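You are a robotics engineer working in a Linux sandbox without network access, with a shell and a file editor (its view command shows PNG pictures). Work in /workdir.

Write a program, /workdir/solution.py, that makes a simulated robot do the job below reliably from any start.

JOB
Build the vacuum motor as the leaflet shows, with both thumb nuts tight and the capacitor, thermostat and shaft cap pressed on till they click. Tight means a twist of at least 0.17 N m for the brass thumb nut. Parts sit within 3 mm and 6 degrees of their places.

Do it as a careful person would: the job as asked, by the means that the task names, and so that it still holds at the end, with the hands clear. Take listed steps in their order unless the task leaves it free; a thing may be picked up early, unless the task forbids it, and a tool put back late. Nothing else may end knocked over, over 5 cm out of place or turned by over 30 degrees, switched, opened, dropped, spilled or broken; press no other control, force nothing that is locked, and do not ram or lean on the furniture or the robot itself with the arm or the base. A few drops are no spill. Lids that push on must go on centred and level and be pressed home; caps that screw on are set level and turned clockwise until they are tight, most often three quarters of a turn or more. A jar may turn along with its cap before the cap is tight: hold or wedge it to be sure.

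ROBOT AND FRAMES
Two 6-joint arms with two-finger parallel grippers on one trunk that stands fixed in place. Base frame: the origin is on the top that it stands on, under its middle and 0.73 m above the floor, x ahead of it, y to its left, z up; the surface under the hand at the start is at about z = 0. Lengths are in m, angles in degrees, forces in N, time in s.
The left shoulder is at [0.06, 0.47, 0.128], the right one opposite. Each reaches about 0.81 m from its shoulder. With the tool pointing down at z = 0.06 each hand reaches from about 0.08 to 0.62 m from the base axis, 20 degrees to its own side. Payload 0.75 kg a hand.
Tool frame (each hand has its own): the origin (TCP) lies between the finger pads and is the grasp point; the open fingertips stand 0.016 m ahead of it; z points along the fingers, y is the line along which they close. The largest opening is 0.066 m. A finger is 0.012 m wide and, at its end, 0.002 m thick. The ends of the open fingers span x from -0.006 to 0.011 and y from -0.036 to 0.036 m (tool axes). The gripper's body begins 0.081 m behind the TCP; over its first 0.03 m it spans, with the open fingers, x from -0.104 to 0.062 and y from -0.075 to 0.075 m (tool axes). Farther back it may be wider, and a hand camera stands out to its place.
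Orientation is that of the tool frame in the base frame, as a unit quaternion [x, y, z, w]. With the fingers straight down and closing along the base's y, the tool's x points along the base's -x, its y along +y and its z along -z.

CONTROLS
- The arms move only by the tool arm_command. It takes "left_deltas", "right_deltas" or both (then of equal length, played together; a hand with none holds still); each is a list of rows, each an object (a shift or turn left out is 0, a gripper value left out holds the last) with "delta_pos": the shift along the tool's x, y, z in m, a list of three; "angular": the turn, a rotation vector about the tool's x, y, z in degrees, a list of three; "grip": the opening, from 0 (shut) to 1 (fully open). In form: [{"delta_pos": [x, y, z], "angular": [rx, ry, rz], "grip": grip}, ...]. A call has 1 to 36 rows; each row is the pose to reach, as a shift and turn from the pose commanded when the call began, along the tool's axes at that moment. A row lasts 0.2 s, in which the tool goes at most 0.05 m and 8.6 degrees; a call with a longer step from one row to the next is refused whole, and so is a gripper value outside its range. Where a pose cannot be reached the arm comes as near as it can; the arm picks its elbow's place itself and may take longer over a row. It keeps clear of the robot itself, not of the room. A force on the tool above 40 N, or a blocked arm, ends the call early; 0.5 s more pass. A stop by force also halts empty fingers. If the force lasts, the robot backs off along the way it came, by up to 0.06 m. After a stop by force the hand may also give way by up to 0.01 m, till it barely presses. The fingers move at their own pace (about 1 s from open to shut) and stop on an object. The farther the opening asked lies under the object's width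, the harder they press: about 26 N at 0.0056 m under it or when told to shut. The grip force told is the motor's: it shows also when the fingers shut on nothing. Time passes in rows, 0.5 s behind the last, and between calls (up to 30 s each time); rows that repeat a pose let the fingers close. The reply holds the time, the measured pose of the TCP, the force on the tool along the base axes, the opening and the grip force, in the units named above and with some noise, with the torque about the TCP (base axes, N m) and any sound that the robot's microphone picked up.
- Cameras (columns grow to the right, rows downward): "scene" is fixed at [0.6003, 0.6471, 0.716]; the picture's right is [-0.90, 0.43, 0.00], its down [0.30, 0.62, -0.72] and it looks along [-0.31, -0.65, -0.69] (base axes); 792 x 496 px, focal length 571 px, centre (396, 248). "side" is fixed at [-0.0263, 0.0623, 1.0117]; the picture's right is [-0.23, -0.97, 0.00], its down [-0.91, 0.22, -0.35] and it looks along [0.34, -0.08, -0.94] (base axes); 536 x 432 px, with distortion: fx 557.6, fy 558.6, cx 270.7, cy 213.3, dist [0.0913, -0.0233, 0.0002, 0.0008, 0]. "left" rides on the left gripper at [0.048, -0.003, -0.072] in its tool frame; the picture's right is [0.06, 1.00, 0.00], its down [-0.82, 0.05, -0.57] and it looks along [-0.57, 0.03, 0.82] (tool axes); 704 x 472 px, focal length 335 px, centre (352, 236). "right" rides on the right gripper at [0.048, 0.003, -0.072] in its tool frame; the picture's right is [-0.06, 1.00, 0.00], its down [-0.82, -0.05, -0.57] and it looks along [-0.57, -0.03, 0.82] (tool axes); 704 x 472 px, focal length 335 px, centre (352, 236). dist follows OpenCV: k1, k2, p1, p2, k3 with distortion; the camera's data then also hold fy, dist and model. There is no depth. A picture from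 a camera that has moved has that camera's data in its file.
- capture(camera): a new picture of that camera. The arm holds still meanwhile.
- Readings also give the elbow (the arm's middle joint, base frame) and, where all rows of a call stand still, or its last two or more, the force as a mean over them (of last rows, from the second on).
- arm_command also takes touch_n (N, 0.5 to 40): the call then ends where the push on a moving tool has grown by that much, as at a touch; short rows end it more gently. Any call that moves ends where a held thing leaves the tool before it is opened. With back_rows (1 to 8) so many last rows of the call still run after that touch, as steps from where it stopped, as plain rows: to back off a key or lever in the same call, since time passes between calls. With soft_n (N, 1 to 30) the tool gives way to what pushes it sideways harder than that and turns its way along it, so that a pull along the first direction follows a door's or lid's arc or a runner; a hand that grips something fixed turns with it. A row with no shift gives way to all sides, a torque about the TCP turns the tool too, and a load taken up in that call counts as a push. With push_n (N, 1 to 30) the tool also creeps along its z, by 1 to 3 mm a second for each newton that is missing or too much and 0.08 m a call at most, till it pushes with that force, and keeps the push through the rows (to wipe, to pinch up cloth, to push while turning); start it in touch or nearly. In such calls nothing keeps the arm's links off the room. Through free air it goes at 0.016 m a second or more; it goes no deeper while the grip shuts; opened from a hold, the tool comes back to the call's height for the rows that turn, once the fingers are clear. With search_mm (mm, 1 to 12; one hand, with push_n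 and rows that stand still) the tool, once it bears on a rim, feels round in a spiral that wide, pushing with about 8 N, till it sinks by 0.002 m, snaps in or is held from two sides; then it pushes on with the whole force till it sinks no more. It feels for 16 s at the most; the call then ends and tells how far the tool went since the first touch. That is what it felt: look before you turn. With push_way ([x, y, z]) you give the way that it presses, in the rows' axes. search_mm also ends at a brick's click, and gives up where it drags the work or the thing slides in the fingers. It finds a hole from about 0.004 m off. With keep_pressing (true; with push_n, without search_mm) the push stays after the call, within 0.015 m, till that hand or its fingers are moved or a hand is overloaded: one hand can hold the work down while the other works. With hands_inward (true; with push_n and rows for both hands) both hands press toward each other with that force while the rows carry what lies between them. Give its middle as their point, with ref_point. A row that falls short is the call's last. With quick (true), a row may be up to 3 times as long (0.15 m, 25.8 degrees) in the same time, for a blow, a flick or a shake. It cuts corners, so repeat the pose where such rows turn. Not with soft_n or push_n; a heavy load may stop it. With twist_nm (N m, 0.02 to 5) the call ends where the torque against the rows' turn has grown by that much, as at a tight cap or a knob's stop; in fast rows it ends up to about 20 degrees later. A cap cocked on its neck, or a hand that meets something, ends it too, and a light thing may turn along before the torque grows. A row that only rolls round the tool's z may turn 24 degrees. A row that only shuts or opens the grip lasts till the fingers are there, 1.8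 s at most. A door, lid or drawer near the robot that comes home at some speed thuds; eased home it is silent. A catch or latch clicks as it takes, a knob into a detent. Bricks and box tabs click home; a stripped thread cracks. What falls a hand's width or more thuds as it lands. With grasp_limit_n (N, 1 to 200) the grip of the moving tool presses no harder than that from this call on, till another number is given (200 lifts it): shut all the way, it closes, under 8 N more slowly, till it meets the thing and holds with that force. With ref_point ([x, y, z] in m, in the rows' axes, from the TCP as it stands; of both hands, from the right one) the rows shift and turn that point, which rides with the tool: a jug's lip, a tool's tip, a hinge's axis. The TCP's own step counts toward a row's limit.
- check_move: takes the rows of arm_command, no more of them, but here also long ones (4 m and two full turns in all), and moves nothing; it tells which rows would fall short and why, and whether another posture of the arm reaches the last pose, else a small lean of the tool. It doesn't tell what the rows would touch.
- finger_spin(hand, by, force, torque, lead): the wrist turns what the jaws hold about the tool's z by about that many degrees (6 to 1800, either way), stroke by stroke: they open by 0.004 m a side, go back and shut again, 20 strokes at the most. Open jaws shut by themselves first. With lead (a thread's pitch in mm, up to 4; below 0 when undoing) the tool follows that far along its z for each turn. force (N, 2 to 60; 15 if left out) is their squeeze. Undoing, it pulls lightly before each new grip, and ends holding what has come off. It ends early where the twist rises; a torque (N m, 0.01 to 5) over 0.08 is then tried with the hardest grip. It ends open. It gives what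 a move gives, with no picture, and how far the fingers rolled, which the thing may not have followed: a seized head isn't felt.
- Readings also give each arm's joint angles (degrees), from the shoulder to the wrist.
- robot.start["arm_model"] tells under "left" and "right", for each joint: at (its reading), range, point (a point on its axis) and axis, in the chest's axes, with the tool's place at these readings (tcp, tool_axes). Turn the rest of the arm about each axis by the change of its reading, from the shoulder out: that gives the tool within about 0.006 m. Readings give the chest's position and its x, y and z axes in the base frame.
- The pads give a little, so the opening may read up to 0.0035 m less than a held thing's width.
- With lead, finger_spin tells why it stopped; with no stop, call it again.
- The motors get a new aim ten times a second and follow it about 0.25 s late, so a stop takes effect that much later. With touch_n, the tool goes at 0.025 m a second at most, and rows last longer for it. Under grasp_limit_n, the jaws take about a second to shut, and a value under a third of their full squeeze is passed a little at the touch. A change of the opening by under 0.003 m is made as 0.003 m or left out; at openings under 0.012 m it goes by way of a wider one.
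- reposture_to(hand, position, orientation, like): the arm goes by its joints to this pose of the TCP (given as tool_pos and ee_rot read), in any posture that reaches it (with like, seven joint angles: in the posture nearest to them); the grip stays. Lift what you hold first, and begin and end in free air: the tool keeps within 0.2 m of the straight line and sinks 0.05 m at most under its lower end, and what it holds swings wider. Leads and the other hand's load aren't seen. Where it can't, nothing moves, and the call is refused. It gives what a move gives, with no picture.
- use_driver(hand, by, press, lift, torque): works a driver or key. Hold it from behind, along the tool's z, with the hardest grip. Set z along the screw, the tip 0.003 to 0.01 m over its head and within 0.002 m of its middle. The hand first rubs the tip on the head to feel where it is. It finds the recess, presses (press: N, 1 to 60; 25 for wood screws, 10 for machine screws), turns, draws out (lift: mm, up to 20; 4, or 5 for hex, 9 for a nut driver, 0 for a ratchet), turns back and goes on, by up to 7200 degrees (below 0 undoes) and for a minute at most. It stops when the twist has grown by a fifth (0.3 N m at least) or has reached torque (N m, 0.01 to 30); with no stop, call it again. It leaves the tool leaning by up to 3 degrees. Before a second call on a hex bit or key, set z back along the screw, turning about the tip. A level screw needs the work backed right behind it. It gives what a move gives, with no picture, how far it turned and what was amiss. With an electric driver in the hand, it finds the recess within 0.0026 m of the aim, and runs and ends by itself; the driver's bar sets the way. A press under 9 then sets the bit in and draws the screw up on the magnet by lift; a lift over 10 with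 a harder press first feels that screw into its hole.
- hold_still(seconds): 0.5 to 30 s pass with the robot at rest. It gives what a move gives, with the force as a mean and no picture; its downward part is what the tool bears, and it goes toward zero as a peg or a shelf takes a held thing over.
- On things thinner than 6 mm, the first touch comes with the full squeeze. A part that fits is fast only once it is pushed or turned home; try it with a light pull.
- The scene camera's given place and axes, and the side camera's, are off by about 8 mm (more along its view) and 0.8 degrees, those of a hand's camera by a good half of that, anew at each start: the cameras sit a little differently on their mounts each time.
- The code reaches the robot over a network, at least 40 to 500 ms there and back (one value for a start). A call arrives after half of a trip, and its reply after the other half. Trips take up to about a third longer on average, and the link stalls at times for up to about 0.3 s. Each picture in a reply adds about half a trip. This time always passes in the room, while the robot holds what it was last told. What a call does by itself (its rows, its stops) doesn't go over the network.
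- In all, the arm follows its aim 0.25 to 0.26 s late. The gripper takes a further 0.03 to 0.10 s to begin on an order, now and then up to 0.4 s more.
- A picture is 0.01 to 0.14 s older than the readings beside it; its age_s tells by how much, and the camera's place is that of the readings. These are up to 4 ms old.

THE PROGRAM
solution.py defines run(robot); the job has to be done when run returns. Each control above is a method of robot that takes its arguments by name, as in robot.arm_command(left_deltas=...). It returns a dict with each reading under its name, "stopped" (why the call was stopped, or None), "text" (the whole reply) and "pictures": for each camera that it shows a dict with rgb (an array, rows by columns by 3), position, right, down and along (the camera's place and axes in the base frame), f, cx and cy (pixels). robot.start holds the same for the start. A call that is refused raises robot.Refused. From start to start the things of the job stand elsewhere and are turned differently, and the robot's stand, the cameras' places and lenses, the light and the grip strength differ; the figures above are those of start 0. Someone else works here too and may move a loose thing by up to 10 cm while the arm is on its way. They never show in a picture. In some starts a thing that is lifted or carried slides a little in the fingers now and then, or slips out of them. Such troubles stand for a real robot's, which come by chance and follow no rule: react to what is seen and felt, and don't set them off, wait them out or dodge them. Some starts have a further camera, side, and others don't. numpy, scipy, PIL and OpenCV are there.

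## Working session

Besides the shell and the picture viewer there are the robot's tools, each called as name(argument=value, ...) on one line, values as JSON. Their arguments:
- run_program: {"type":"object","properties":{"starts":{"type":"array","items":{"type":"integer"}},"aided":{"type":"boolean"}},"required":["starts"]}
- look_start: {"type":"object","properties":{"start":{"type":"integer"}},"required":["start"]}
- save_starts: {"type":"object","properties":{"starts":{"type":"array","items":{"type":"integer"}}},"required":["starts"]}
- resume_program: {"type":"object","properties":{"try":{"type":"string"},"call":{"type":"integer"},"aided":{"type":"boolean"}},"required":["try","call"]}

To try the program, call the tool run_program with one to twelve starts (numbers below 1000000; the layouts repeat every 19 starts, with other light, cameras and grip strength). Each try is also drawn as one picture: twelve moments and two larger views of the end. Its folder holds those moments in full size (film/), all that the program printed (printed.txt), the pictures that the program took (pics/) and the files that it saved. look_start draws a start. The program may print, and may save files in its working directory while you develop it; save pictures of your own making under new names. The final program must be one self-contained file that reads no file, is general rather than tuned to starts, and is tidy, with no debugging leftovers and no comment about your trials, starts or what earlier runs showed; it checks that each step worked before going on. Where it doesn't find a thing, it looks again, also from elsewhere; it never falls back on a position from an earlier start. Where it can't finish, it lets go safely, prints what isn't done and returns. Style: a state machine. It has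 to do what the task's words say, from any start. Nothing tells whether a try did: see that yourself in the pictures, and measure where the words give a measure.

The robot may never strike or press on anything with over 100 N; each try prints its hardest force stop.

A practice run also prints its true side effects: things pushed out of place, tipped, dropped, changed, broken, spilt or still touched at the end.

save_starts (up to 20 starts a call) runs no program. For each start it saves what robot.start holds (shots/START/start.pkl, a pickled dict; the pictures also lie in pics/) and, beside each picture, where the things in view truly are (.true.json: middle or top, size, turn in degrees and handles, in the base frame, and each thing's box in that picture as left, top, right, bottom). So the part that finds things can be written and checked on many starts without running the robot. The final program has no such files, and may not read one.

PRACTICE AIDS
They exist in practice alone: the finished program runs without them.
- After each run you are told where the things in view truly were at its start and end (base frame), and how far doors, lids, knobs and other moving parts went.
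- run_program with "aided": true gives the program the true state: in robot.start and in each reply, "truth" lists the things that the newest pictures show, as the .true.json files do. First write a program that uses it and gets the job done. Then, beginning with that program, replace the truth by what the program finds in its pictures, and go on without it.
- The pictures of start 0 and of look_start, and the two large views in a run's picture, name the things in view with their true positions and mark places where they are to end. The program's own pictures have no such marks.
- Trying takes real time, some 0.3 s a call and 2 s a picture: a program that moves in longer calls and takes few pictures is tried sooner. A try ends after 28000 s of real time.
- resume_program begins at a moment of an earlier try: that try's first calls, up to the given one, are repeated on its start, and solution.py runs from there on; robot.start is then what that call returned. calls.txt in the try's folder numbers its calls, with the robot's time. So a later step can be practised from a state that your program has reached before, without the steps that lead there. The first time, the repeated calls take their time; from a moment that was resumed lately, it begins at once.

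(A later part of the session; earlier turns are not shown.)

```bash
cd /workdir && cat src/50_arm.py src/60_scene.py
```

```text
# ---------------------------------------------------------------- the hand's shape, in its tool frame

OPENING = 0.066
FOREARM_RADIUS = 0.04
TIP = np.array([2.5, 0, 17]) * MM
FINGER_SECTIONS = [(17.6, -2.5, 7.5, 0, 2), (-25, -17.5, 21, 4, 22), (-47, -27, 33, 6, 27), (-75, -17, 26, 8, 27)]


def corners(xs, ys, zs):
    return np.array([(x, y, z) for x in xs for y in ys for z in zs], float) * MM


FINGER = [Hull(np.vstack([corners((x0, x1), (y0, y1), [z]) for z, x0, x1, y0, y1 in FINGER_SECTIONS[i:i + 2]])) for i in range(3)]
WHOLE_FINGER = Hull(np.vstack([piece.points for piece in FINGER]))
BODY = [Hull(points) for points in (
    corners((-17, 26), (-77, 77), (-103, -73)), corners((25, 64), (-10, 10), (-92, -71)),
    corners((-36, 28), (-28, 28), (-150, -80)), corners((-36, 36), (-36, 36), (-265, -150)),
    np.vstack([corners([x], (-27, 27), [z]) for x, z in
               ((-98, -101), (-114, -130), (-70, -148), (-52, -116), (-30, -115), (-30, -140))]))]


def fingers_at(opening):
    """The pieces of both fingers, each with its place in the tool frame."""
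    return [(piece, np.diag([1, side, 1, 1]) @ shift(y=opening / 2)) for piece in FINGER for side in SIDES]


def hand_at(tool, opening):
    return [(piece, tool @ place) for piece, place in fingers_at(opening)] + [(piece, tool) for piece in BODY]


@functools.lru_cache(maxsize=64)
def hand_corners(opening):
    return np.vstack([apply(place, piece.points) for piece, place in fingers_at(opening)]), np.vstack([piece.points for piece in BODY])


def hand_distances(points, tool, opening):
    """How far the nearest of the points lie from the fingers and from the body of a hand at that pose."""
    x, y, z = local = tool[:3, :3].T @ (points - tool[:3, 3]).T
    low, high = (z < 0.04) & (abs(x) < 0.05) & (abs(y) < opening / 2 + 0.045), (z < -0.04) & (abs(y) < 0.11) & (x < 0.1)
    fingers = WHOLE_FINGER.distances(np.array([x[low], abs(y[low]) - opening / 2, z[low]])).min(initial=0.04)
    local = local[:, high]
    return np.array([fingers, min(piece.distances(local).min(initial=0.04) for piece in BODY)])


def finger_edges(opening):
    lines = []
    for side in SIDES:
        def at(x, y, z):
            return x, side * (opening / MM / 2 + y), z
        lines += [(at(-2.3, -0.3, 16), at(7.4, -0.3, 16)), (at(-2.3, -0.3, 16), at(-19.8, 4.6, -32.5)),
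                  (at(7.4, 1.7, 16), at(14, 15.8, -16.5))]
    return Wire(*lines)


def tool_axes(lean, towards, roll=0):
    """The fingers point down, leant towards a heading; with no roll the camera is under the hand."""
    return about(Z, towards) @ about(Y, 180 - lean) @ about(Z, roll)


# ---------------------------------------------------------------- the arms

class Trouble(Exception):
    """A step went wrong in a way that a new look may mend."""


class Slip(Trouble):
    """The fingers lost their hold."""


class Arm:
    """One arm. Joint angles are in degrees as the motors read them; tool poses are true ones."""

    LOWEST = np.array([-165, -95, 25, -150, 14, -168.0])
    HIGHEST = np.array([165, 66, 168, 150, 121, 168.0])
    LOADS = np.array([[0, 0, 0], [1, 0.45, 0.12], [0, 1, 0.3], [0, 0, 0], [0, 0, 1], [0, 0, 0]])
    SAG, SAG_BY_LOAD = np.array([[0, -0.18, 0.1, 0, 0, 0], [0, -0.88, -0.63, 0, -0.15, 0]])
    FRICTION, FRICTION_BY_LOAD = np.array([[0.24, 0.32, 0.42, 0.2, 0.2, 0.18], [0, 0.51, 0, 0, 0.08, 0]])
    STIFFNESS = np.array([63, 250, 280, 43, 75, 9.0])
    ERROR_SPREAD = np.r_[0.9, 0.8, 0.9, 2.2, 1.6, 2.1, [0.45] * 6, 1.3, 0.7, 1.0, [0.3] * 3]
    MIDDLE = np.array([0, 0, 80, 0, 85, 0])

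    def __init__(self, robot, name):
        self.robot, self.name = robot, name
        model = robot.start["arm_model"][name]
        points = np.array(model["point"])
        upper = points[3] - points[1]
        self.shoulder = np.round(points[1] + robot.start["chest position"], 3)
        self.side = np.sign(self.shoulder[1])
        self.lengths = np.linalg.norm([upper, points[5] - points[3], model["tcp"] - points[5]], axis=1)
        self.bend = model["at"][3] - angle_between(upper, points[5] - points[3])
        self.errors, self.skew, self.sounds, self.burden = np.zeros(len(self.ERROR_SPREAD)), np.zeros(6), [], 0
        self.read(robot.start)
        self.lose_aim()
        self.mount = self.nominal_mount = inverse(self.forward(self.joints)) @ Picture(robot.start["pictures"][name]).read

    def forward(self, joints):
        waist, shoulder, elbow, twist, pitch, roll = np.moveaxis(joints, -1, 0)
        base = about(Z, waist)
        fore = base @ about(Y, shoulder + elbow)
        axes = fore @ about(Z, twist) @ about(Y, pitch) @ about(Z, roll)
        links = np.stack([(base @ about(Y, shoulder + self.bend))[..., 2], fore[..., 2], axes[..., 2]], -1)
        return pose(axes, self.shoulder + links @ self.lengths)

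    def backward(self, frames):
        """Joint angles for one pose or many; a pose beyond reach gives an elbow below its limit."""
        upper, fore, hand = self.lengths
        wrist = frames[..., :3, 3] - hand * frames[..., :3, 2] - self.shoulder
        reach = np.linalg.norm(wrist, axis=-1)
        waist, slant = np.arctan2(wrist[..., 1], wrist[..., 0]), np.arccos(wrist[..., 2] / reach)
        back = np.arccos(np.clip((upper ** 2 + reach ** 2 - fore ** 2) / (2 * upper * reach), -1, 1))
        ahead = np.arccos(np.clip((fore ** 2 + reach ** 2 - upper ** 2) / (2 * fore * reach), -1, 1))
        arm = about(Z, np.degrees(waist)) @ about(Y, np.degrees(slant + ahead))
        rest = np.swapaxes(arm, -1, -2) @ frames[..., :3, :3]
        angles = [waist, slant - back, back + ahead, np.arctan2(rest[..., 1, 2], rest[..., 0, 2]),
                  np.arccos(np.clip(rest[..., 2, 2], -1, 1)), np.arctan2(rest[..., 2, 1], -rest[..., 2, 0])]
        return np.degrees(np.stack(angles, -1)) + [0, -self.bend, self.bend, 0, 0, 0]

    def spare(self, joints):
        """How many degrees the joints stay inside their limits."""
        return np.minimum(joints - self.LOWEST, self.HIGHEST - joints).min(-1)

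    def tool_at(self, joints, errors=None):
        """The true pose: the joints' readings are off in zero and in scale, and the hand sits a little askew."""
        errors = self.errors if errors is None else errors
        true = joints + errors[:6] + errors[6:12] * np.radians(joints - self.MIDDLE)
        return self.forward(true) @ pose(turn(np.radians(errors[15:])), errors[12:15] * MM)

    def wrist_at(self, tool):
        """The frame whose z is the axis of the wrist's roll, for a tool pose."""
        return tool @ inverse(pose(turn(np.radians(self.errors[15:])), self.errors[12:15] * MM))

    def joints_for(self, tool, rounds=3):
        joints = self.backward(tool)
        for _ in range(rounds):
            joints = self.backward(tool @ inverse(self.tool_at(joints)) @ self.forward(joints))
        return joints

    def reaches(self, tool):
        return self.spare(self.joints_for(tool)) > 0

    def within_reach(self, tool):
        """The pose, leant a little about the fingertips if that keeps the arm away from its limits."""
        tip, leans = apply(tool, TIP), np.linspace(-15, 15, 61)
        tools = shift(*tip) @ pose(about(unit(np.cross(tip - self.shoulder, Z)), leans)) @ shift(*-tip) @ tool
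        return tools[np.argmin(abs(leans) + 70 / np.maximum(self.spare(self.joints_for(tools)) + 6, 0.01))]

    @property
    def tool(self):
        return self.tool_at(self.joints)

    def forearm(self, tool):
        """For a tool pose, the wrist's place and the direction from it to the elbow."""
        upper, fore, hand = self.lengths
        wrist = tool[:3, 3] - hand * tool[:3, 2]
        back, reach = unit(self.shoulder - wrist), np.linalg.norm(self.shoulder - wrist)
        cosine = min((fore ** 2 + reach ** 2 - upper ** 2) / (2 * fore * reach), 1)
        return wrist, cosine * back + math.sqrt(1 - cosine ** 2) * unit(Z - back[2] * back)

    def forearm_distance(self, tool, points):
        wrist, way = self.forearm(tool)
        along = np.clip((points - wrist) @ way, 0, self.lengths[1])
        return np.linalg.norm(points - wrist - along[:, None] * way, axis=1).min() - FOREARM_RADIUS

    def cloud(self, tool=None):
        """Points on the hand and the forearm."""
        tool = self.tool if tool is None else tool
        wrist, way = self.forearm(tool)
        forearm = apply(pose(swing(Z, way), wrist), post(0, 0, FOREARM_RADIUS, 0, self.lengths[1]))
        return np.vstack([apply(place, piece.cloud) for piece, place in hand_at(tool, self.width)] + [forearm])

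    def read(self, reply):
        axes = Rotation.from_quat(reply[f"{self.name}_ee_rot"]).as_matrix()
        self.told = pose(axes, reply[f"{self.name}_tool_pos"])
        self.joints = self.backward(nudge(self.told, self.skew))
        self.width = reply[f"{self.name}_width"]
        self.reply = reply
        self.sounds += re.findall("snap|click|pop", "".join(re.findall("heard:.*", reply["text"])))

    @property
    def clicked(self):
        return self.sounds[-1:] in (["snap"], ["click"])

    def aim_for(self, joints, way=0, push=0):
        """The aim that brings the joints to rest at these readings, coming from a direction, and then pushes down."""
        frame = self.forward(joints)
        slopes = np.sin(np.radians([joints[1] + self.bend, joints[1] + joints[2]]))
        loads = self.LOADS @ [*slopes, frame[:3, 2] @ about(Z, joints[0])[:, 0]]
        rises = (self.forward(joints + 0.01 * np.eye(6))[:, 2, 3] - frame[2, 3]) / math.radians(0.01)
        sag = self.SAG + self.SAG_BY_LOAD * loads + np.degrees((self.burden - push) * rises / self.STIFFNESS)
        return joints + sag + self.lag + way * (self.FRICTION + self.FRICTION_BY_LOAD * abs(loads))

    def jump(self, tool):
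        """Goes through free air to a pose in such a way that the commanded pose is known afterwards."""
        aim = self.aim_for(self.joints_for(tool))
        frame = self.forward(aim)
        self.read(self.robot.reposture_to(hand=self.name, position=frame[:3, 3].tolist(), like=np.insert(aim, 2, 0).tolist(),
                                          orientation=Rotation.from_matrix(frame[:3, :3]).as_quat().tolist()))
        self.aim = aim

    def lose_aim(self):
        """After a stop the commanded pose is not known: it is taken to lie where the joints rest."""
        self.lag = np.zeros(6)
        self.aim = self.aim_for(self.joints)

    def send(self, aims, grips=None):
        """Plays joint aims as rows, with one opening or one for each."""
        grips = np.broadcast_to(grips, len(aims))
        for first in range(0, len(aims), 36):
            back = inverse(self.forward(self.aim))
            rows = []
            for aim, grip in zip(aims[first:first + 36], grips[first:]):
                step = back @ self.forward(aim)
                rows.append({"delta_pos": step[:3, 3].tolist(), "angular": np.degrees(turn_vector(step[:3, :3])).tolist()})
                if grip is not None:
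                    rows[-1]["grip"] = float(np.clip(grip / OPENING, 0, 1))
            self.read(self.robot.arm_command(**{f"{self.name}_deltas": rows}))
            self.aim = aim
            if self.reply["stopped"] or "out of reach" in self.reply["text"]:
                self.lose_aim()
                raise Slip("the part slipped") if "left the tool" in self.reply["text"] else Trouble("the arm was stopped")

    def rows_between(self, start, end, pace):
        samples = [self.forward(start + share * (end - start)) for share in np.linspace(0, 1, 9)]
        steps = np.array([gap(a, b) for a, b in zip(samples, samples[1:])])
        shifts, turns = (8 * np.linalg.norm(part, axis=1).max() for part in (steps[:, :3], steps[:, 3:]))
        count = math.ceil(max(shifts / pace, math.degrees(turns) / 7.8, abs(end - start).max() / 14, 1))
        return [start + (end - start) * (row + 1) / count for row in range(count)]

    def follow(self, path, pace=0.04, grip=None, free=True):
        """Goes through joint readings. What they fall short by in free air is made up for in the next moves near by."""
        aims, aim, at = [], self.aim, self.joints
        for joints in path:
            way = np.clip((joints - at) / 0.1, -1, 1)
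            taut = self.aim_for(at, way)
            self.lag = self.lag * np.exp(-abs(joints - at) / 12)
            if abs(taut - aim).max() > 0.3:
                aims += self.rows_between(aim, taut, 0.04)
                aim = taut
            aims += self.rows_between(aim, self.aim_for(joints, way), pace)
            aim, at = aims[-1], joints
        self.send(aims + [aim], grip)
        if free:
            self.lag = self.lag + (0.45 if pace < 0.02 else 0.2) * (path[-1] - self.joints)

    def line(self, goal):
        """Joint readings along the straight way to a pose."""
        start = self.tool
        step = gap(start, goal)
        count = math.ceil(max(np.linalg.norm(step[:3]) / 0.015, np.linalg.norm(step[3:]) / 0.1, 1))
        path = [self.joints_for(nudge(start, step * (k + 1) / count)) for k in range(count)]
        if min(self.spare(joints) for joints in path) < -6 or abs(np.diff([self.joints] + path, axis=0)).max() > 40:
            raise Trouble("the way is out of reach")
        return path

    def glide(self, goal, **options):
        self.follow(self.line(goal), **options)

    def shove(self, depth):
        """Moves the aim further down."""
        aim = self.aim + self.joints_for(shift(z=-depth) @ self.tool) - self.joints
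        self.send(self.rows_between(self.aim, aim, 0.003) + [aim])

    def press(self, goal, force, rows=4):
        """Aims at a pose, and beyond it by as much as makes the joints push straight down with a force."""
        aim = self.aim_for(self.joints_for(goal), push=force)
        self.send(self.rows_between(self.aim, aim, 0.004) + [aim] * rows)

    def relax(self):
        """Stops pressing and bearing."""
        self.burden = 0
        self.send(self.rows_between(self.aim, self.aim_for(self.joints), 0.02))

    def grip(self, opening):
        self.send([self.aim], opening)

    def rolled(self, aim, roll):
        """Rows that roll the wrist alone from an aim to an angle."""
        return list(np.linspace(aim, np.r_[aim[:5], roll], math.ceil(abs(roll - aim[5]) / 22) + 1)[1:])

    def regrip(self, roll, opening):
        """Lets go, rolls to an angle and grips again."""
        back = [self.aim] + self.rolled(self.aim, roll)
        self.send(back + back[-1:], [opening] * len(back) + [0])

    def wring(self, roll):
        """Rolls clockwise to an angle; returns the torque against that, with the wrist's own friction in it."""
        rows = self.rolled(self.aim, roll)
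        self.send(rows + rows[-1:])
        return -self.tool[:3, 2] @ self.reply[f"{self.name}_moment"]

    def look(self):
        """Takes a picture. The camera's place and the tool's readings disagree a little, which later readings are rid of."""
        picture = Picture(self.robot.capture(camera=self.name)["pictures"][self.name], self)
        frame = picture.read @ inverse(self.nominal_mount)
        self.skew = self.skew + 0.8 * (gap(self.told, frame) - self.skew)
        picture.joints = self.joints = self.backward(frame)
        picture.width = self.width
        return self.mask_fingers(picture)

    def mask_fingers(self, picture):
        picture.free[:] = 1
        for piece, place in fingers_at(picture.width):
            pixels = picture.project(apply(inverse(self.mount) @ place, piece.points))
            cv2.fillConvexPoly(picture.free, cv2.convexHull(np.round(pixels).astype(np.int32)), 0)
        picture.free = cv2.erode(picture.free, np.ones((5, 5), np.uint8))
        return picture

    def find_fingers(self, pictures):
        """Finds how the camera sits on the hand from the fingers, which stay sharp in a blend of pictures."""
        blend = Picture({**pictures[0].data, "rgb": np.mean([picture.rgb for picture in pictures], 0)})
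        fingers, expected = [(finger_edges(pictures[0].width), np.eye(4))], inverse(self.nominal_mount)
        found = max((fit(blend, fingers, expected, certainty((5, 5, 10), 0.4), slide=45, start=shift(z=depth * MM) @ expected)
                     for depth in range(-21, 25, 3)), key=lambda found: found.score)
        self.mount = inverse(found.frame)
        for picture in pictures:
            self.mask_fingers(picture)
        return found.score


# ---------------------------------------------------------------- what is known of the bench

MAT_TOP = 0.012
MOTOR_PEAKS = np.array([(-STUD, 0, 160), (0, 0, 194), (STUD, 0, 160)]) * MM
SIGHT = unit(np.array([-0.24, 0, 1]))
SIGHT_IN_PICTURE = np.array([0, -0.2, 1])


def thinned(points, spacing):
    return points[np.unique(np.round(points / spacing).astype(np.int64) @ [1, 1 << 12, 1 << 24], return_index=True)[1]]


class Scene:
    """The things, the growing motor and the arms' errors, which are estimated with the housing's place."""

    def __init__(self, arms):
        self.arms = arms
        self.things, self.failed = [], []
        self.built = [(shape, np.eye(4)) for shape in [HOUSING] + RODS]
        self.housing = None
        self.mat = np.array([[0.15, -0.45], [0.50, 0.45]])
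        self.place = np.zeros(3)
        self.doubt = np.diag(np.r_[Arm.ERROR_SPREAD, Arm.ERROR_SPREAD, 30, 30, 10] ** 2)
        self.fixtures = [post(0, 0, 0.025, 0, 0.45), post(0, 0, 0.055, 0, 0.025)] + [
            post(*arm.shoulder[:2], radius, low, high) for arm in arms
            for radius, low, high in ((0.115, 0, 0.024), (0.075, 0.024, 0.17))]
        self.keep_out = [post(*arm.shoulder[:2], 0.112, 0.024, 0.19) for arm in arms] + [post(0, 0, 0.06, 0.024, 0.45)]

    @staticmethod
    def housing_at(place):
        return pose(about(Z, place[2]), (place[0] * MM, place[1] * MM, MAT_TOP))

    def other(self, arm):
        return self.arms[arm is self.arms[0]]

    def put_housing(self, frame, doubt=(30, 30, 10)):
        self.housing = frame
        self.place = np.r_[frame[:2, 3] / MM, heading(frame[:3, 0])]
        self.doubt[-3:], self.doubt[:, -3:] = 0, 0
        self.doubt[-3:, -3:] = np.diag(np.square(doubt))

    def find_housing(self, picture, stir=0.0, least=0.5, learn=True, **options):
        """Fits the motor in a picture, given how many millimetres it may have moved, and learns from the fit."""
        arm, size = picture.arm, len(Arm.ERROR_SPREAD)
        first = self.arms.index(arm) * size
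        state = np.r_[self.arms[0].errors, self.arms[1].errors, self.place]

        def predict(change):
            values = state + change
            return inverse(arm.tool_at(picture.joints, values[first:first + size]) @ arm.mount) @ self.housing_at(values[-3:])

        doubt = self.doubt + np.diag(np.r_[np.zeros(2 * size), stir, stir, stir] ** 2)
        found, change, doubt = fit_and_learn(picture, self.built, predict, doubt, lambda _: variance(0.4, 0.2), **options)
        if found.score < least or found.shown < 0.2:
            return None
        if learn:
            self.arms[0].errors, self.arms[1].errors, self.place = np.split(state + change, [size, 2 * size])
            self.doubt, self.housing = doubt, self.housing_at(self.place)
        return found

    def find_motor(self, pictures):
        """Finds the motor again in pictures of the bench: where it stood, or else pushed and turned."""
        def facing(place):
            return sorted(pictures, key=lambda picture: angle_between(apply(inverse(picture.camera), place), SIGHT_IN_PICTURE))

        before, centre, trials = self.housing, apply(self.housing, DECK * MM * Z), []
        if any([self.find_housing(picture, stir, slide=20, tries=18) for stir, picture in zip((5, 1, 1), facing(centre))]):
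            return
        for place, yaw in itertools.product((centre, find_deck(pictures, self)), range(-64, 65, 8)):
            picture = facing(place)[0]
            to_camera, frame = inverse(picture.camera), pose(about(Z, yaw) @ before[:3, :3], (*place[:2], MAT_TOP))
            found = fit(picture, self.built, to_camera @ frame, certainty(10, (1, 1, 4), to_camera[:3, :3]), slide=60, tries=3)
            trials.append((found.score * min(found.shown, 0.5), picture.camera @ found.frame))
        self.put_housing(max(trials, key=lambda trial: trial[0])[1], (10, 10, 4))
        if not self.calibrate(facing(apply(self.housing, DECK * MM * Z))[:4]):
            self.put_housing(before)

    def shows(self, picture, shape, seat):
        """Whether a picture shows a part at its seat on the motor."""
        screens = [(shape, inverse(picture.camera) @ self.housing @ seat)]
        motor = (self.find_housing(picture, stir=2, least=0.42, tries=9, screens=screens)
                 or self.find_housing(picture, stir=8, slide=45, tries=36))
        if motor is None:
            return False
        expected, screens = motor.frame @ seat, [(member, motor.frame @ place) for member, place in self.built]
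        found = fit(picture, [(shape, np.eye(4))], expected, certainty(1.2, 1.5), screens, tries=9)
        return found.score > 0.5 and found.shown > 0.4 and np.linalg.norm(gap(expected @ shift(*shape.centre), found.frame @ shift(*shape.centre))[:3]) < 0.003

    def calibrate(self, pictures):
        """Learns from the clearest pictures first; returns in how many the housing was found."""
        fits = [(self.find_housing(picture, slide=60, tries=45, learn=False), picture) for picture in pictures]
        ranked = sorted((pair for pair in fits if pair[0]), key=lambda pair: -pair[0].score)
        return sum(bool(self.find_housing(picture, slide=60, tries=45, least=0.58)) for _, picture in ranked)

    def ground(self, points, margin=0.0):
        """The height of the table or the mat under the points."""
        flat = np.asarray(points)[..., :2]
        return MAT_TOP * ((flat > self.mat[0] - margin) & (flat < self.mat[1] + margin)).all(-1)

    def sunk(self, points):
        """How deep the deepest of the points lies in the mat."""
        return np.c_[points[:, :2] - self.mat[0], self.mat[1] - points[:, :2], MAT_TOP - points[:, 2]].min(1).max()

    def bodies(self):
        return [(shape, self.housing @ place) for shape, place in self.built]

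    def obstacles(self, ignore=()):
        clouds = [apply(thing.frame, thing.kind.shape.cloud) for thing in self.things if thing not in ignore]
        motor = [apply(self.housing @ place, shape.cloud) for shape, place in self.built if self.housing is not None]
        return thinned(np.vstack(clouds + motor + self.fixtures + self.keep_out), 0.003)

    def headroom(self, points):
        """How far points stay above the bench and short of the leaflet that leans behind the mat."""
        leaflet = (self.mat[1, 0] + 0.015 - points[..., 0]) * 0.88 + points[..., 2] * 0.47
        return np.minimum(points[..., 2] - self.ground(points, 0.003), leaflet).min(-1)

    def clearance(self, arm, tool, opening, obstacles, load=None):
        """The least distances from the room of the fingers, and of the gripper's body, the forearm and a (shape, pose) load."""
        fingers, body = hand_distances(obstacles, tool, opening)
        finger_corners, body_corners = hand_corners(opening)
        fingers = min(fingers, self.headroom(apply(tool, finger_corners)) + 0.002)
        body = min(body, self.headroom(apply(tool, body_corners)))
        if self.housing is not None:
            body = min(body, arm.forearm_distance(tool, apply(self.housing, MOTOR_PEAKS)))
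        if load:
            shape, frame = load[0], tool @ load[1]
            outside = abs((obstacles - frame[:3, 3]) @ frame[:3, :3] - shape.centre) - (shape.box[1] - shape.centre)
            body = min(body, outside.T.max(0).min(), self.headroom(apply(frame, shape.cloud)))
        return fingers, body

    def way_out(self, arm, tool, opening, obstacles, load=None):
        """Joint readings along a straight way from a tight place into free air, or None."""
        tight = min(self.clearance(arm, tool, opening, obstacles, load))
        if tight > 0.02:
            return []
        for way in [Z, -tool[:3, 2]] + [unit(up * Z + about(Z, side)[:, 0]) for up in (1, 0.2) for side in range(0, 360, 45)]:
            tools = np.array([shift(*way * length) @ tool for length in np.arange(0.012, 0.2, 0.012)])
            spare = arm.spare(arm.backward(tools))
            for count, each in enumerate(tools):
                room = min(self.clearance(arm, each, opening, obstacles, load))
                if spare[count] < 0 or room < max(tight - 0.0015, min(0.7 * tight, 0.01)):
                    break
                if room > 0.024:
                    return [arm.joints_for(passed) for passed in tools[:count + 1]]
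        return None

    def route(self, arm, goal, opening, load=None):
        """Legs of joint readings that lead to a tool pose clear of everything, or None."""
        obstacles = np.vstack([self.obstacles(), self.other(arm).cloud()])
        out, into = (self.way_out(arm, tool, opening, obstacles, load) or [] for tool in (arm.tool, goal))
        into = into[::-1] + [arm.joints_for(goal)]
        start, end = ([arm.joints] + out)[-1], into[0]
        nooks = [(tool[:3, 3], min(self.clearance(arm, tool, opening, obstacles, load))) for tool in map(arm.tool_at, (start, end))]
        if nooks[1][1] < 0.002:
            return None

        def clear(joints):
            tool = arm.tool_at(joints)
            needed = min(room - 0.002 + 0.08 * np.linalg.norm(tool[:3, 3] - place) for place, room in nooks)
            return min(self.clearance(arm, tool, opening, obstacles, load)) > min(needed, 0.017)

        def free(a, b):
            count = math.ceil(abs(b - a).max() / 1.5) + 1
            return all(clear(a + share * (b - a)) for share in sorted(np.arange(1, count + 1) / count, key=lambda share: abs(share - 0.5)))

        def raised(joints, height):
            tool = arm.tool_at(joints)
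            inward = unit((arm.shoulder - tool[:3, 3]) * [1, 1, 0])
            for back in (0, 0.02, 0.04, 0.07, 0.1) if height else ():
                higher = arm.joints_for(shift(*(inward * back + Z * height)) @ tool)
                if arm.spare(higher) > -2 and abs(higher - joints).max() < 60:
                    return [higher]
            return []

        hubs = [np.r_[joints[0], -22, 100, 0, 85, joints[5]] for joints in (start, end)]
        plain = ([start] + raised(start, up) + middle + raised(end, down) + [end]
                 for up, down in sorted(itertools.product((0, 0.05, 0.11, 0.2), repeat=2), key=sum) for middle in ([], hubs))
        path = next((path for path in plain if all(map(free, path, path[1:]))), None) or groped(start, end, hubs, free)
        return path and [leg for leg in (out, path[1:], into[1:]) if leg]


def groped(start, end, hubs, free):
    """A path through joint space, or None: trees of free steps grow from both ends until they meet."""
    chance, trees, weights = np.random.default_rng(0), ([[start]], [[end]]), np.array([1, 1, 1, 0.5, 0.5, 0.3])

    def nearest(tree, joints):
        return tree[np.linalg.norm((np.array([branch[-1] for branch in tree]) - joints) * weights, axis=1).argmin()]

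    for attempt in range(3000):
        side = attempt % 2
        middle = (start, end)[side] + chance.random() * (hubs[chance.integers(2)] - (start, end)[side])
        aim = np.clip(middle + chance.normal(size=6) * 12 / weights, Arm.LOWEST + 3, Arm.HIGHEST - 3)
        branch = nearest(trees[side], aim)
        joints = branch[-1] + (aim - branch[-1]) * min(1, chance.choice((3, 12)) / np.linalg.norm((aim - branch[-1]) * weights))
        if free(branch[-1], joints):
            trees[side].append(branch + [joints])
            other = nearest(trees[1 - side], joints)
            if free(joints, other[-1]):
                steps, path = (branch + [joints] + other[::-1])[::1 - 2 * side], [start]
                while len(steps) > 1:
                    steps = steps[next((k for k in range(len(steps) - 1, 1, -1) if free(steps[0], steps[k])), 1):]
                    path.append(steps[0])
                return path
    return None


def viewpoint(arm, target, distance, axes, sight=SIGHT):
    """The tool pose that shows the target along a line of sight; the usual one passes just beyond the fingertips."""
    return pose(axes, target - axes @ (distance * sight + arm.mount[:3, 3]))
```

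```bash
cd /workdir && cat src/70_plan.py src/75_steps.py src/80_track.py
```

```text
# ---------------------------------------------------------------- choosing arm, grasp and resting places

class Grasp:
    """A way to hold a part: frame is the tool's pose in the part's frame, bite how far the tips pass the pinch."""

    def __init__(self, grip, lean, bite):
        y, z, closing, width = grip
        axes = swing(Y, closing) @ tool_axes(lean, 0)
        self.frame = pose(axes, np.array([0, y, z]) * MM - axes @ (TIP - bite * MM * Z))
        self.width, self.lean = width * MM, lean
        self.cost = (5 - bite) / 6


@functools.lru_cache(maxsize=None)
def grasps_of(kind):
    leans = [lean for lean in range(-180, 180, 5) if lean % 10 == 0 or abs(lean) in (5, 45, 135)]
    grasps = [Grasp(grip, lean, bite) for grip in kind.grips for lean in leans for bite in (5, 3, 1)]
    return [grasp for grasp in grasps if hand_distances(kind.shape.cloud, grasp.frame, grasp.width + 0.003).min() > 0]


def round_about(obstacles, place):
    """The obstacles that matter to a hand at a place; the farther ones are thinned out."""
    away = np.linalg.norm(obstacles[:, :2] - place[:2], axis=1)
    close = (away < 0.07) & (obstacles[:, 2] > place[2] - 0.025)
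    return np.vstack([obstacles[close], thinned(obstacles[~close & (away < 0.26)], 0.008)])


class Site:
    """A place at which a part is taken or left: the hand must be free there and up to rise above it.

    A choice is the index of an arm and a grasp. Its cost is a hopeful guess until it has been settled.
    screens are (shape, pose) bodies that had better not hide the part from the hand's camera.
    """

    def __init__(self, scene, kind, frame, obstacles, rise=0.045, slack=0.014, least=0.002, leans=(-58, 58), roll=168, screens=()):
        self.scene, self.kind, self.frame, self.obstacles = scene, kind, frame, obstacles
        self.rise, self.slack, self.least, self.screens = rise, slack, least, screens
        self.choices, self.frames, self.stances = list(itertools.product(scene.arms, grasps_of(kind))), frame @ kind.twins(), {}
        tools = self.frames @ np.array([grasp.frame for grasp in grasps_of(kind)])[:, None]
        self.strains = np.vstack([self.strains_of(arm, tools, leans, roll) for arm in scene.arms])
        self.costs = self.strains.min(1) + 0.4

    def opening(self, grasp):
        return min(grasp.width + self.slack, OPENING)

    def strains_of(self, arm, tools, leans, roll):
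        """For each grasp and each of the part's like poses, how awkward it is for the arm; infinite if out of reach."""
        lean, askew = np.degrees(np.arctan2(-tools[..., 2, 0], -tools[..., 2, 2])), abs(tools[..., 2, 1])
        usable = (lean > leans[0] - 2) & (lean < leans[1] + 2) & (askew < 0.55)
        joints = arm.joints_for(np.array([tools[usable], shift(z=self.rise) @ tools[usable]]), 1)
        spare, (twist, _, rolled) = arm.spare(joints).min(0), abs(joints[0, :, 3:].T)
        strains = 2 * askew + abs(lean - leans[1] / 5) / (10 + 1.2 * leans[1]) + np.where(usable, 0, np.inf)
        strains[usable] += np.where((spare > 2) & (rolled < roll), 4 / np.maximum(spare, 1) + twist / 120 + rolled / 500, np.inf)
        return strains.astype(np.float32)

    def settle(self, choice):
        """Finds the best of the part's like poses for a choice, and its true cost; returns whether that was news."""
        if choice in self.stances:
            return False
        (arm, grasp), strains = self.choices[choice], self.strains[choice]
        self.costs[choice], self.stances[choice] = np.inf, None
        for twin in np.argsort(strains):
            if strains[twin] + 0.4 < self.costs[choice]:
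                tool = self.frames[twin] @ grasp.frame
                cost, over = strains[twin] + self.crowding(arm, tool, grasp), shift(z=self.rise) @ tool
                if cost < self.costs[choice]:
                    cost += 2 * (self.scene.way_out(arm, over, self.opening(grasp), self.obstacles) is None)
                if cost < self.costs[choice]:
                    self.costs[choice], self.stances[choice] = cost, self.frames[twin]
        return True

    def crowding(self, arm, tool, grasp):
        fingers = body = 1.0
        for height in np.linspace(0, self.rise, 2 + int(self.rise / 0.04)):
            fingers, body = np.minimum((fingers, body), self.scene.clearance(arm, shift(z=height) @ tool, self.opening(grasp), self.obstacles))
            if fingers < self.least - 0.0015 or body < 0.003:
                return math.inf
        to_camera = inverse(shift(z=self.rise - 0.01) @ tool @ arm.mount)
        part = apply(inverse(grasp.frame @ arm.mount), self.kind.shape.cloud[::40])
        covered = hidden(part, [(shape, to_camera @ frame) for shape, frame in self.screens]).mean()
        return 0.002 / (fingers - self.least + 0.002) + 0.003 / body + (0.006 / body) ** 3 + 1.5 * covered


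class Move:
    """One arm takes a part at one site and leaves it at another."""

    def __init__(self, source, choice, target):
        self.source, self.choice, self.target = source, choice, target
        self.arm, self.grasp = source.choices[choice]
        self.start, self.end = source.stances.get(choice), target.stances.get(choice)
        self.cost = self.grasp.cost + source.costs[choice] + target.costs[choice]


def hopeful_chain(source, stops, goal, dislikes):
    """The cheapest moves from the source to the goal, by the costs as they are known so far."""
    sites = [goal] + stops
    costs, onward = np.array([site.costs for site in sites]), np.r_[0, np.full(len(stops), np.inf)]
    for _ in range(4):
        in_hand = dislikes + (costs + onward[:, None]).min(0)
        onward[1:] = (costs[1:] + in_hand).min(1)
    chain, site = [], source
    while site is not goal and (site.costs + in_hand).min() < np.inf:
        choice = (site.costs + in_hand).argmin()
        chain.append(Move(site, choice, sites[(costs[:, choice] + onward).argmin()]))
        site = chain[-1].target
    return chain


def best_chain(source, stops, goal, toll):
    """Settles the costs along the hopeful chain until it holds. Each move costs a toll, and more if its like has failed."""
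    failures = [sum(used is arm and abs(failed.lean - grasp.lean) < 12 for used, failed in source.scene.failed) for arm, grasp in source.choices]
    dislikes = np.float32([toll + grasp.cost for _, grasp in source.choices]) + np.float32(failures)
    while True:
        chain = hopeful_chain(source, stops, goal, dislikes)
        ends = [(site, move.choice) for move in chain for site in (move.source, move.target)]
        if not any(site.settle(choice) for site, choice in ends[-1:] + ends):
            return chain


def free_spots(scene, thing, obstacles, count=5):
    """Places on the bench with the most room for the part and for the hand, not near each other."""
    grid = np.mgrid[0.10:0.46:0.012, -0.36:0.36:0.012].reshape(2, -1).T
    room, elbowroom = (cKDTree(points[:, :2]).query(grid)[0] for points in (obstacles, obstacles[obstacles[:, 2] > 0.1]))
    edge = abs(np.minimum(grid - scene.mat[0], scene.mat[1] - grid).min(1))
    reach = np.min([np.linalg.norm(grid - arm.shoulder[:2], axis=1) for arm in scene.arms], 0)
    size = min(thing.kind.shape.radius, 0.05)
    worth = np.minimum(room - size, 0.055) - 0.06 * abs(grid[:, 1]) + 0.2 * np.minimum(reach - 0.3, 0) + np.minimum(elbowroom - 0.1, 0) / 2
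    worth[(edge < size + 0.012) | (room < size + 0.012)] = -np.inf
    spots = []
    while len(spots) < count and worth.max() > -np.inf:
        spots.append(grid[worth.argmax()])
        worth[np.linalg.norm(grid - spots[-1], axis=1) < 0.09] = -np.inf
    return spots


def rests(scene, kind, spot, obstacles):
    """The sites at which a part can be put down at a spot, upright or on its side."""
    shape, obstacles = kind.shape, round_about(obstacles, np.r_[spot, 0])
    plan = cKDTree(obstacles[:, :2])
    for rotation in itertools.chain(*kind.postures(30)):
        cloud = (shape.cloud - shape.centre) @ rotation.T
        cloud += [*spot, scene.ground(spot) - cloud[:, 2].min()]
        level = np.ptp(scene.ground(cloud[cloud[:, 2] < cloud[:, 2].min() + 0.014], 0.006)) == 0
        if rotation[2, 2] > -0.01 and level and plan.query(cloud[::4, :2])[0].min() > 0.01:
            yield Site(scene, kind, pose(rotation, cloud[0] - rotation @ shape.cloud[0]), obstacles)


def next_move(scene, thing, goal, toll):
    """The move that takes a part to its goal or, if no grasp suits both ends, to a better resting place."""
    obstacles = scene.obstacles([thing])
    sunk = 0 if thing.slant else scene.ground(thing.centre) - apply(thing.frame, thing.kind.shape.cloud)[:, 2].min()
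    source = Site(scene, thing.kind, shift(z=np.clip(sunk, -0.004, 0.012)) @ thing.frame, round_about(obstacles, thing.frame[:3, 3]))
    chain = best_chain(source, [], goal, toll)
    if not chain or chain[0].cost > goal.costs.min() + 3 + toll:
        stops = [site for spot in free_spots(scene, thing, obstacles) for site in rests(scene, thing.kind, spot, obstacles)]
        chain = best_chain(source, stops, goal, toll)
    return chain[0] if chain else None


# ---------------------------------------------------------------- the leaflet

HOVER = 0.018
THREAD_START = 0.006
ELBOWROOM = 0.006
FREE_TURNING, MOST_TURNING = 1600, 4000
# Twists as the wrist reads them, some 0.04 N m over what the nut gets. Each further tug at a snug nut asks for less.
SNUG_TWIST, TIGHT_TWISTS = 0.12, (0.31, 0.27, 0.24, 0.22, 0.21)


class Step:
    """A part goes to a place on the housing.

    On its way down something has to enter at each gate: a height above the place, and the members that it meets there.
    """

    def __init__(self, name, place, gates, yaw=0, ending="rest", leans=(-50, 50), drop=0):
        self.kind, self.ending, self.leans = KINDS[name], ending, leans
        self.place = pose(about(Z, yaw), np.array(place) * MM)
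        self.gates, self.drop = [(height * MM, mates) for height, mates in gates], drop * MM

    def site(self, scene, thing):
        frame = scene.housing @ shift(z=self.drop) @ self.place
        return Site(scene, self.kind, frame, round_about(scene.obstacles([thing]), frame[:3, 3]),
                    self.gates[0][0] + HOVER, 0.007, 0.0005, self.leans, 110 if self.ending == "screw" else 168, scene.bodies())


STEPS = [
    Step("thermostat", (27, -41.8, DECK), [(5.5, [])], ending="click", leans=(-30, 30)),
    Step("capacitor", (-26, -40.9, DECK), [(5.7, [])], ending="click", leans=(-30, 30)),
    Step("bearing", (0, 0, DECK), [(4.6, [])], drop=2),
    *[Step("steel spacer", (s * STUD, 0, DECK), [(114, [rod])]) for s, rod in zip(SIDES, RODS)],
    Step("field coil", (0, 0, 69), [(82, RODS)]),
    Step("armature", (0, 0, 32), [(73, [COIL]), (24, [])], leans=(-56, 56)),
    Step("brush plate", (0, 0, 98.2), [(77, [ARMATURE]), (60, RODS), (22.5, [])]),
    *[Step("brush", (0, s * PIN, 120.4), [(11.5, [PLATE])], yaw=90 - 90 * s) for s in SIDES],
    *[Step("nylon spacer", (s * STUD, 0, 120.4), [(37.6, [rod])]) for s, rod in zip(SIDES, RODS)],
    Step("end bracket", (0, 0, 139.4), [(52.6, [ARMATURE]), (18.6, RODS)]),
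    *[Step("thumb nut", (s * STUD, 0, 145.2), [(12.8, [rod])], ending="screw", leans=(0, 10)) for s, rod in zip(SIDES, RODS)],
    Step("bearing", (0, 0, 145.2), [(46.8, [ARMATURE]), (4.7, [BRACKET])], drop=2),
    Step("fan", (0, 0, 158), [(34, [ARMATURE])]),
    Step("shaft cap", (0, 0, 182), [(10, [ARMATURE])], ending="click", leans=(-30, 30))]


# ---------------------------------------------------------------- following a held part

SURE_FIT = 0.56


def sight_noise(frame, slender=False):
    """How far a good fit may be off: little across the line of sight, more along it, most for slender things."""
    shifts = np.array([0.6, 0.6, 50 if slender else 6]) * np.linalg.norm(frame[:3, 3])
    return variance(shifts, 2 if slender else 0.3, swing(Z, frame[:3, 3]))


class Carry:
    """A part in the fingers, and where its goal lies as the arm that holds it reckons.

    The unknowns are four poses: the part's in the hand, that of the goal on a perfect motor,
    that of the other hand's camera, and the play of the member that the part meets at the goal.
    """

    def __init__(self, scene, move):
        self.scene, self.arm, self.kind, self.grasp = scene, move.arm, move.source.kind, move.grasp
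        self.held, self.spot, self.eye, self.play = inverse(move.grasp.frame), scene.housing, np.eye(4), np.eye(4)
        self.place, self.members, self.mates = np.eye(4), [], []
        self.doubt = np.zeros((24, 24))
        self.loosen(2.0, 4.0)

    @property
    def part(self):
        return self.arm.tool @ self.held

    @property
    def goal(self):
        return self.spot @ self.play

    @property
    def offset(self):
        """The part's pose as seen from its goal."""
        return inverse(self.goal) @ self.part

    @property
    def holds(self):
        return self.arm.width > 0.4 * self.grasp.width

    def loosen(self, slide, swivel):
        """Allows for the part having slid and swivelled between the pads."""
        pinch = TIP - 0.004 * Z - self.held[:3, 3]
        self.doubt[:6, :6] += variance(np.array([1, 0.15, 1]) * slide, np.array([0.3, 1, 0.3]) * swivel, pivot=pinch)

    def drift(self, millimetres):
        """Allows for the housing having been pushed, and for the arm not having moved quite as it read."""
        self.doubt[6:12, 6:12] += variance(millimetres, 0.3 * millimetres)

    def aim_at(self, place, mates):
        """Takes a place on the housing as the goal."""
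        self.spot, self.place, self.play, self.mates = self.spot @ inverse(self.place) @ place, place, np.eye(4), mates
        self.members = [(shape, inverse(place) @ seat) for shape, seat in self.scene.built]
        self.doubt[6:], self.doubt[:, 6:] = 0, 0
        self.doubt[6:12, 6:12] = variance(3, 1)
        if ARMATURE in mates:
            self.doubt[18:, 18:] = variance(0.4, (0.8, 0.8, 0.01), pivot=(0.05 - place[2, 3]) * Z)
        elif mates:
            self.doubt[18:, 18:] = variance(0.5, (0.2, 0.2, 0.7), pivot=inverse(place)[:3, 3] * [1, 1, 0])

    def measure(self, picture, body, least=0.4, **options):
        """Fits the "part", the "motor" or the "mate" in a picture and learns from that; returns the score, or 0 for a poor fit."""
        tool, own = self.arm.tool, picture.arm is self.arm

        def predict(change, body=body):
            held, spot, eye, play = (nudge(*pair) for pair in zip((self.held, self.spot, self.eye, self.play), change.reshape(4, 6)))
            return inverse(tool @ self.arm.mount if own else eye) @ {"part": tool @ held, "motor": spot, "mate": spot @ play}[body]

        pieces = [("part", self.kind.shape, np.eye(4))] + [
            ("mate" if shape in self.mates else "motor", shape, seat) for shape, seat in self.members]
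        frames = {name: predict(np.zeros(24), name) for name in ("part", "motor", "mate")}
        members = [(shape, seat) for name, shape, seat in pieces if name == body]
        screens = [(shape, frames[name] @ seat) for name, shape, seat in pieces if name != body]
        screens += [] if own else hand_at(frames["part"] @ inverse(self.held), self.grasp.width)
        noise = functools.partial(sight_noise, slender=body == "mate")
        found, change, doubt = fit_and_learn(picture, members, predict, self.doubt, noise, screens=screens, **options)
        if found.score < least or found.shown < 0.15:
            return 0
        self.held, self.spot, self.eye, self.play = (
            nudge(*pair) for pair in zip((self.held, self.spot, self.eye, self.play), change.reshape(4, 6)))
        self.doubt = doubt
        return found.score

    def guess(self):
        """A copy in which to try another account of a picture."""
        other = copy.copy(self)
        other.doubt = self.doubt.copy()
        return other

    def check(self, picture):
        """Finds the part in its own hand's picture, whether it has stayed put in the fingers or slid down."""
        if not self.holds:
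            raise Trouble("the part is not in the fingers")
        to_camera = inverse(self.arm.tool @ self.arm.mount)
        motor = [(shape, to_camera @ self.spot @ seat) for shape, seat in self.members]
        if hidden(apply(to_camera @ self.part, self.kind.shape.cloud[::9]), motor).mean() > 0.5:
            return self.loosen(0.7, 1.5)
        before = self.guess()
        self.loosen(0.3, 1)
        best = self.measure(picture, "part", least=0.33, tries=9)
        for drop in (0, 0.005, 0.01):
            if drop == 0 or best < SURE_FIT:
                slid = before.guess()
                slid.loosen(3, 6)
                slid.held = shift(*-drop * self.arm.tool[2, :3]) @ slid.held
                score = slid.measure(picture, "part", slide=30, tries=24)
                if score > best + 0.05:
                    best, self.__dict__ = score, vars(slid)
        if not best:
            raise Trouble("the part is not in the fingers")

    def observe(self, picture, spread, slide=0, **options):
        """The scores of the motor and, in the other hand's picture, the part. spread is how unsure that camera's place is."""
        own = picture.arm is self.arm
        if not own:
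            self.eye = self.spot @ inverse(self.scene.housing @ self.place) @ picture.camera
            self.doubt[12:18], self.doubt[:, 12:18] = 0, 0
            self.doubt[12:18, 12:18] = variance(spread, spread / 4)
        motor = self.measure(picture, "motor", slide=slide, **options)
        if motor and self.mates:
            self.measure(picture, "mate", tries=9)
        return [motor] if own else [motor, motor and self.measure(picture, "part", slide=slide / 2, **options)]

    def watch(self, picture):
        """Learns from a picture of either hand, seeking farther if things are not where expected; returns whether it showed the motor."""
        before, own = self.guess(), picture.arm is self.arm
        scores = self.observe(picture, 4, tries=9)
        for yaw in (0, -7, 7, -14) if own else (0,):
            if min(scores) < (0.5 if yaw else SURE_FIT):
                lost = before.guess()
                if own:
                    lost.spot = lost.spot @ pose(about(Z, yaw))
                    lost.drift(7)
                else:
                    lost.loosen(1, 1)
                    lost.doubt[:12, :12] *= 12
                others = lost.observe(picture, 8, slide=45, least=0.48, tries=27)
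                if sum(others) > sum(scores) + 0.06:
                    scores, self.__dict__ = others, vars(lost)
        return scores[0] > 0

    def tool_for(self, frame, grasp=None):
        """The tool pose that brings the part to a pose; a round part leaves the hand turned as it is, or as a grasp has it."""
        if not self.kind.period:
            part = self.part if grasp is None else frame @ grasp @ self.held
            frame = pose(swing(part[:3, 2], frame[:3, 2]) @ part[:3, :3], frame[:3, 3])
        return frame @ inverse(self.held)

    def tool_at(self, height, aside=(0, 0)):
        """The tool pose that holds the part upright at a height above the goal."""
        return self.tool_for(self.spot @ pose(about(Z, heading(self.play[:3, 0])), self.play[:3, 3] + [*aside, height]))

    def coaxial(self):
        """The tool pose with the fingertips at the goal and the wrist's axis upright, or as nearly so as the arm reaches."""
        wrist = self.arm.wrist_at(self.arm.tool)
        axes = swing(wrist[:3, 2], -self.spot[:3, 2]) @ wrist[:3, :3]
        return self.arm.within_reach(pose(axes, self.goal[:3, 3] - axes[:, 2] * TIP[2]) @ inverse(wrist) @ self.arm.tool)

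    def room(self, tools, opening):
        """How far the hand stays from the motor at each of some poses."""
        motor = np.vstack([apply(self.spot @ seat, shape.cloud) for shape, seat in self.members])
        return np.array([hand_distances(motor, tool, opening).min() for tool in tools])

    def sweep(self, opening):
        """The ends of the nearest range of angles through which the wrist can roll well clear of the motor."""
        joints, rolls = self.arm.joints, np.arange(-162, 163, 3)
        room = self.room([self.arm.tool_at(np.r_[joints[:5], roll]) for roll in rolls], opening)
        free = room > np.clip(0.6 * room.max(), 0.002, 0.0045)
        ranges = [rolls[run] for run, in ndimage.find_objects(ndimage.label(free)[0])]
        return min(ranges, key=lambda each: abs(each - joints[5]).min(), default=joints[5:])[[0, -1]]

    def take_nut(self, roll):
        """Lets go of a nut and grips it again with the wrist rolled to an angle."""
        self.arm.regrip(roll, self.grasp.width + ELBOWROOM)
        if self.arm.width < self.grasp.width - 0.0035:
            raise Trouble("the nut is not between the fingers")

    def sink(self, height, aside, slack):
        """Lowers the part to a height above the goal, with a little more push if it lags; returns whether it got there."""
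        self.arm.glide(self.tool_at(height, aside), pace=0.004, free=False)
        if 0 < self.offset[2, 3] - height - slack < 0.0025:
            self.arm.shove(0.003)
        return self.offset[2, 3] < height + slack

    @property
    def bottomed(self):
        """Whether the part is through its gate and the fingers, resting on the motor, can take it no deeper."""
        return self.offset[2, 3] < -0.0012 and self.room([self.arm.tool], self.grasp.width)[0] < 0.001

    def way_up(self, step):
        """How far the part has to rise to be free of the motor."""
        return max(step.gates[0][0] + HOVER + step.place[2, 3] - self.place[2, 3] - self.offset[2, 3], 0) if self.members else 0


def lookout(scene, arm, target, blockers, obstacles, unlike=()):
    """Tool poses from which the arm's camera has a free view of some points, the best first.

    blockers are (shape, pose) bodies that may hide them; unlike are lines of sight that are known already.
    The higher the points are, the more room the picture leaves for what is under them.
    """
    middle, options = target.mean(0), []
    dip = 12 + 120 * middle[2]
    for distance, slant, aside in itertools.product((0.17, 0.2, 0.24, 0.29), (34, 48, 62), range(-60, 61, 20)):
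        towards = heading(middle - arm.shoulder) + aside
        tool = viewpoint(arm, middle, distance, tool_axes(slant - dip, towards), about(Y, -dip)[:, 2])
        joints = arm.joints_for(tool)
        if arm.spare(joints) > 2 and min(scene.clearance(arm, tool, OPENING, obstacles)) > 0.02:
            to_camera, line = inverse(tool @ arm.mount), about(Z, towards)[:, 0]
            covered = hidden(apply(to_camera, target), [(shape, to_camera @ frame) for shape, frame in blockers]).mean()
            likeness = max([(unit(line[:2]) @ unit(known[:2])) ** 2 for known in unlike], default=0)
            options.append((2 * covered + likeness + 5 * distance + abs(aside) / 150 + abs(slant - 53) / 60, tool))
    return [tool for _, tool in sorted(options, key=lambda option: option[0])]
```

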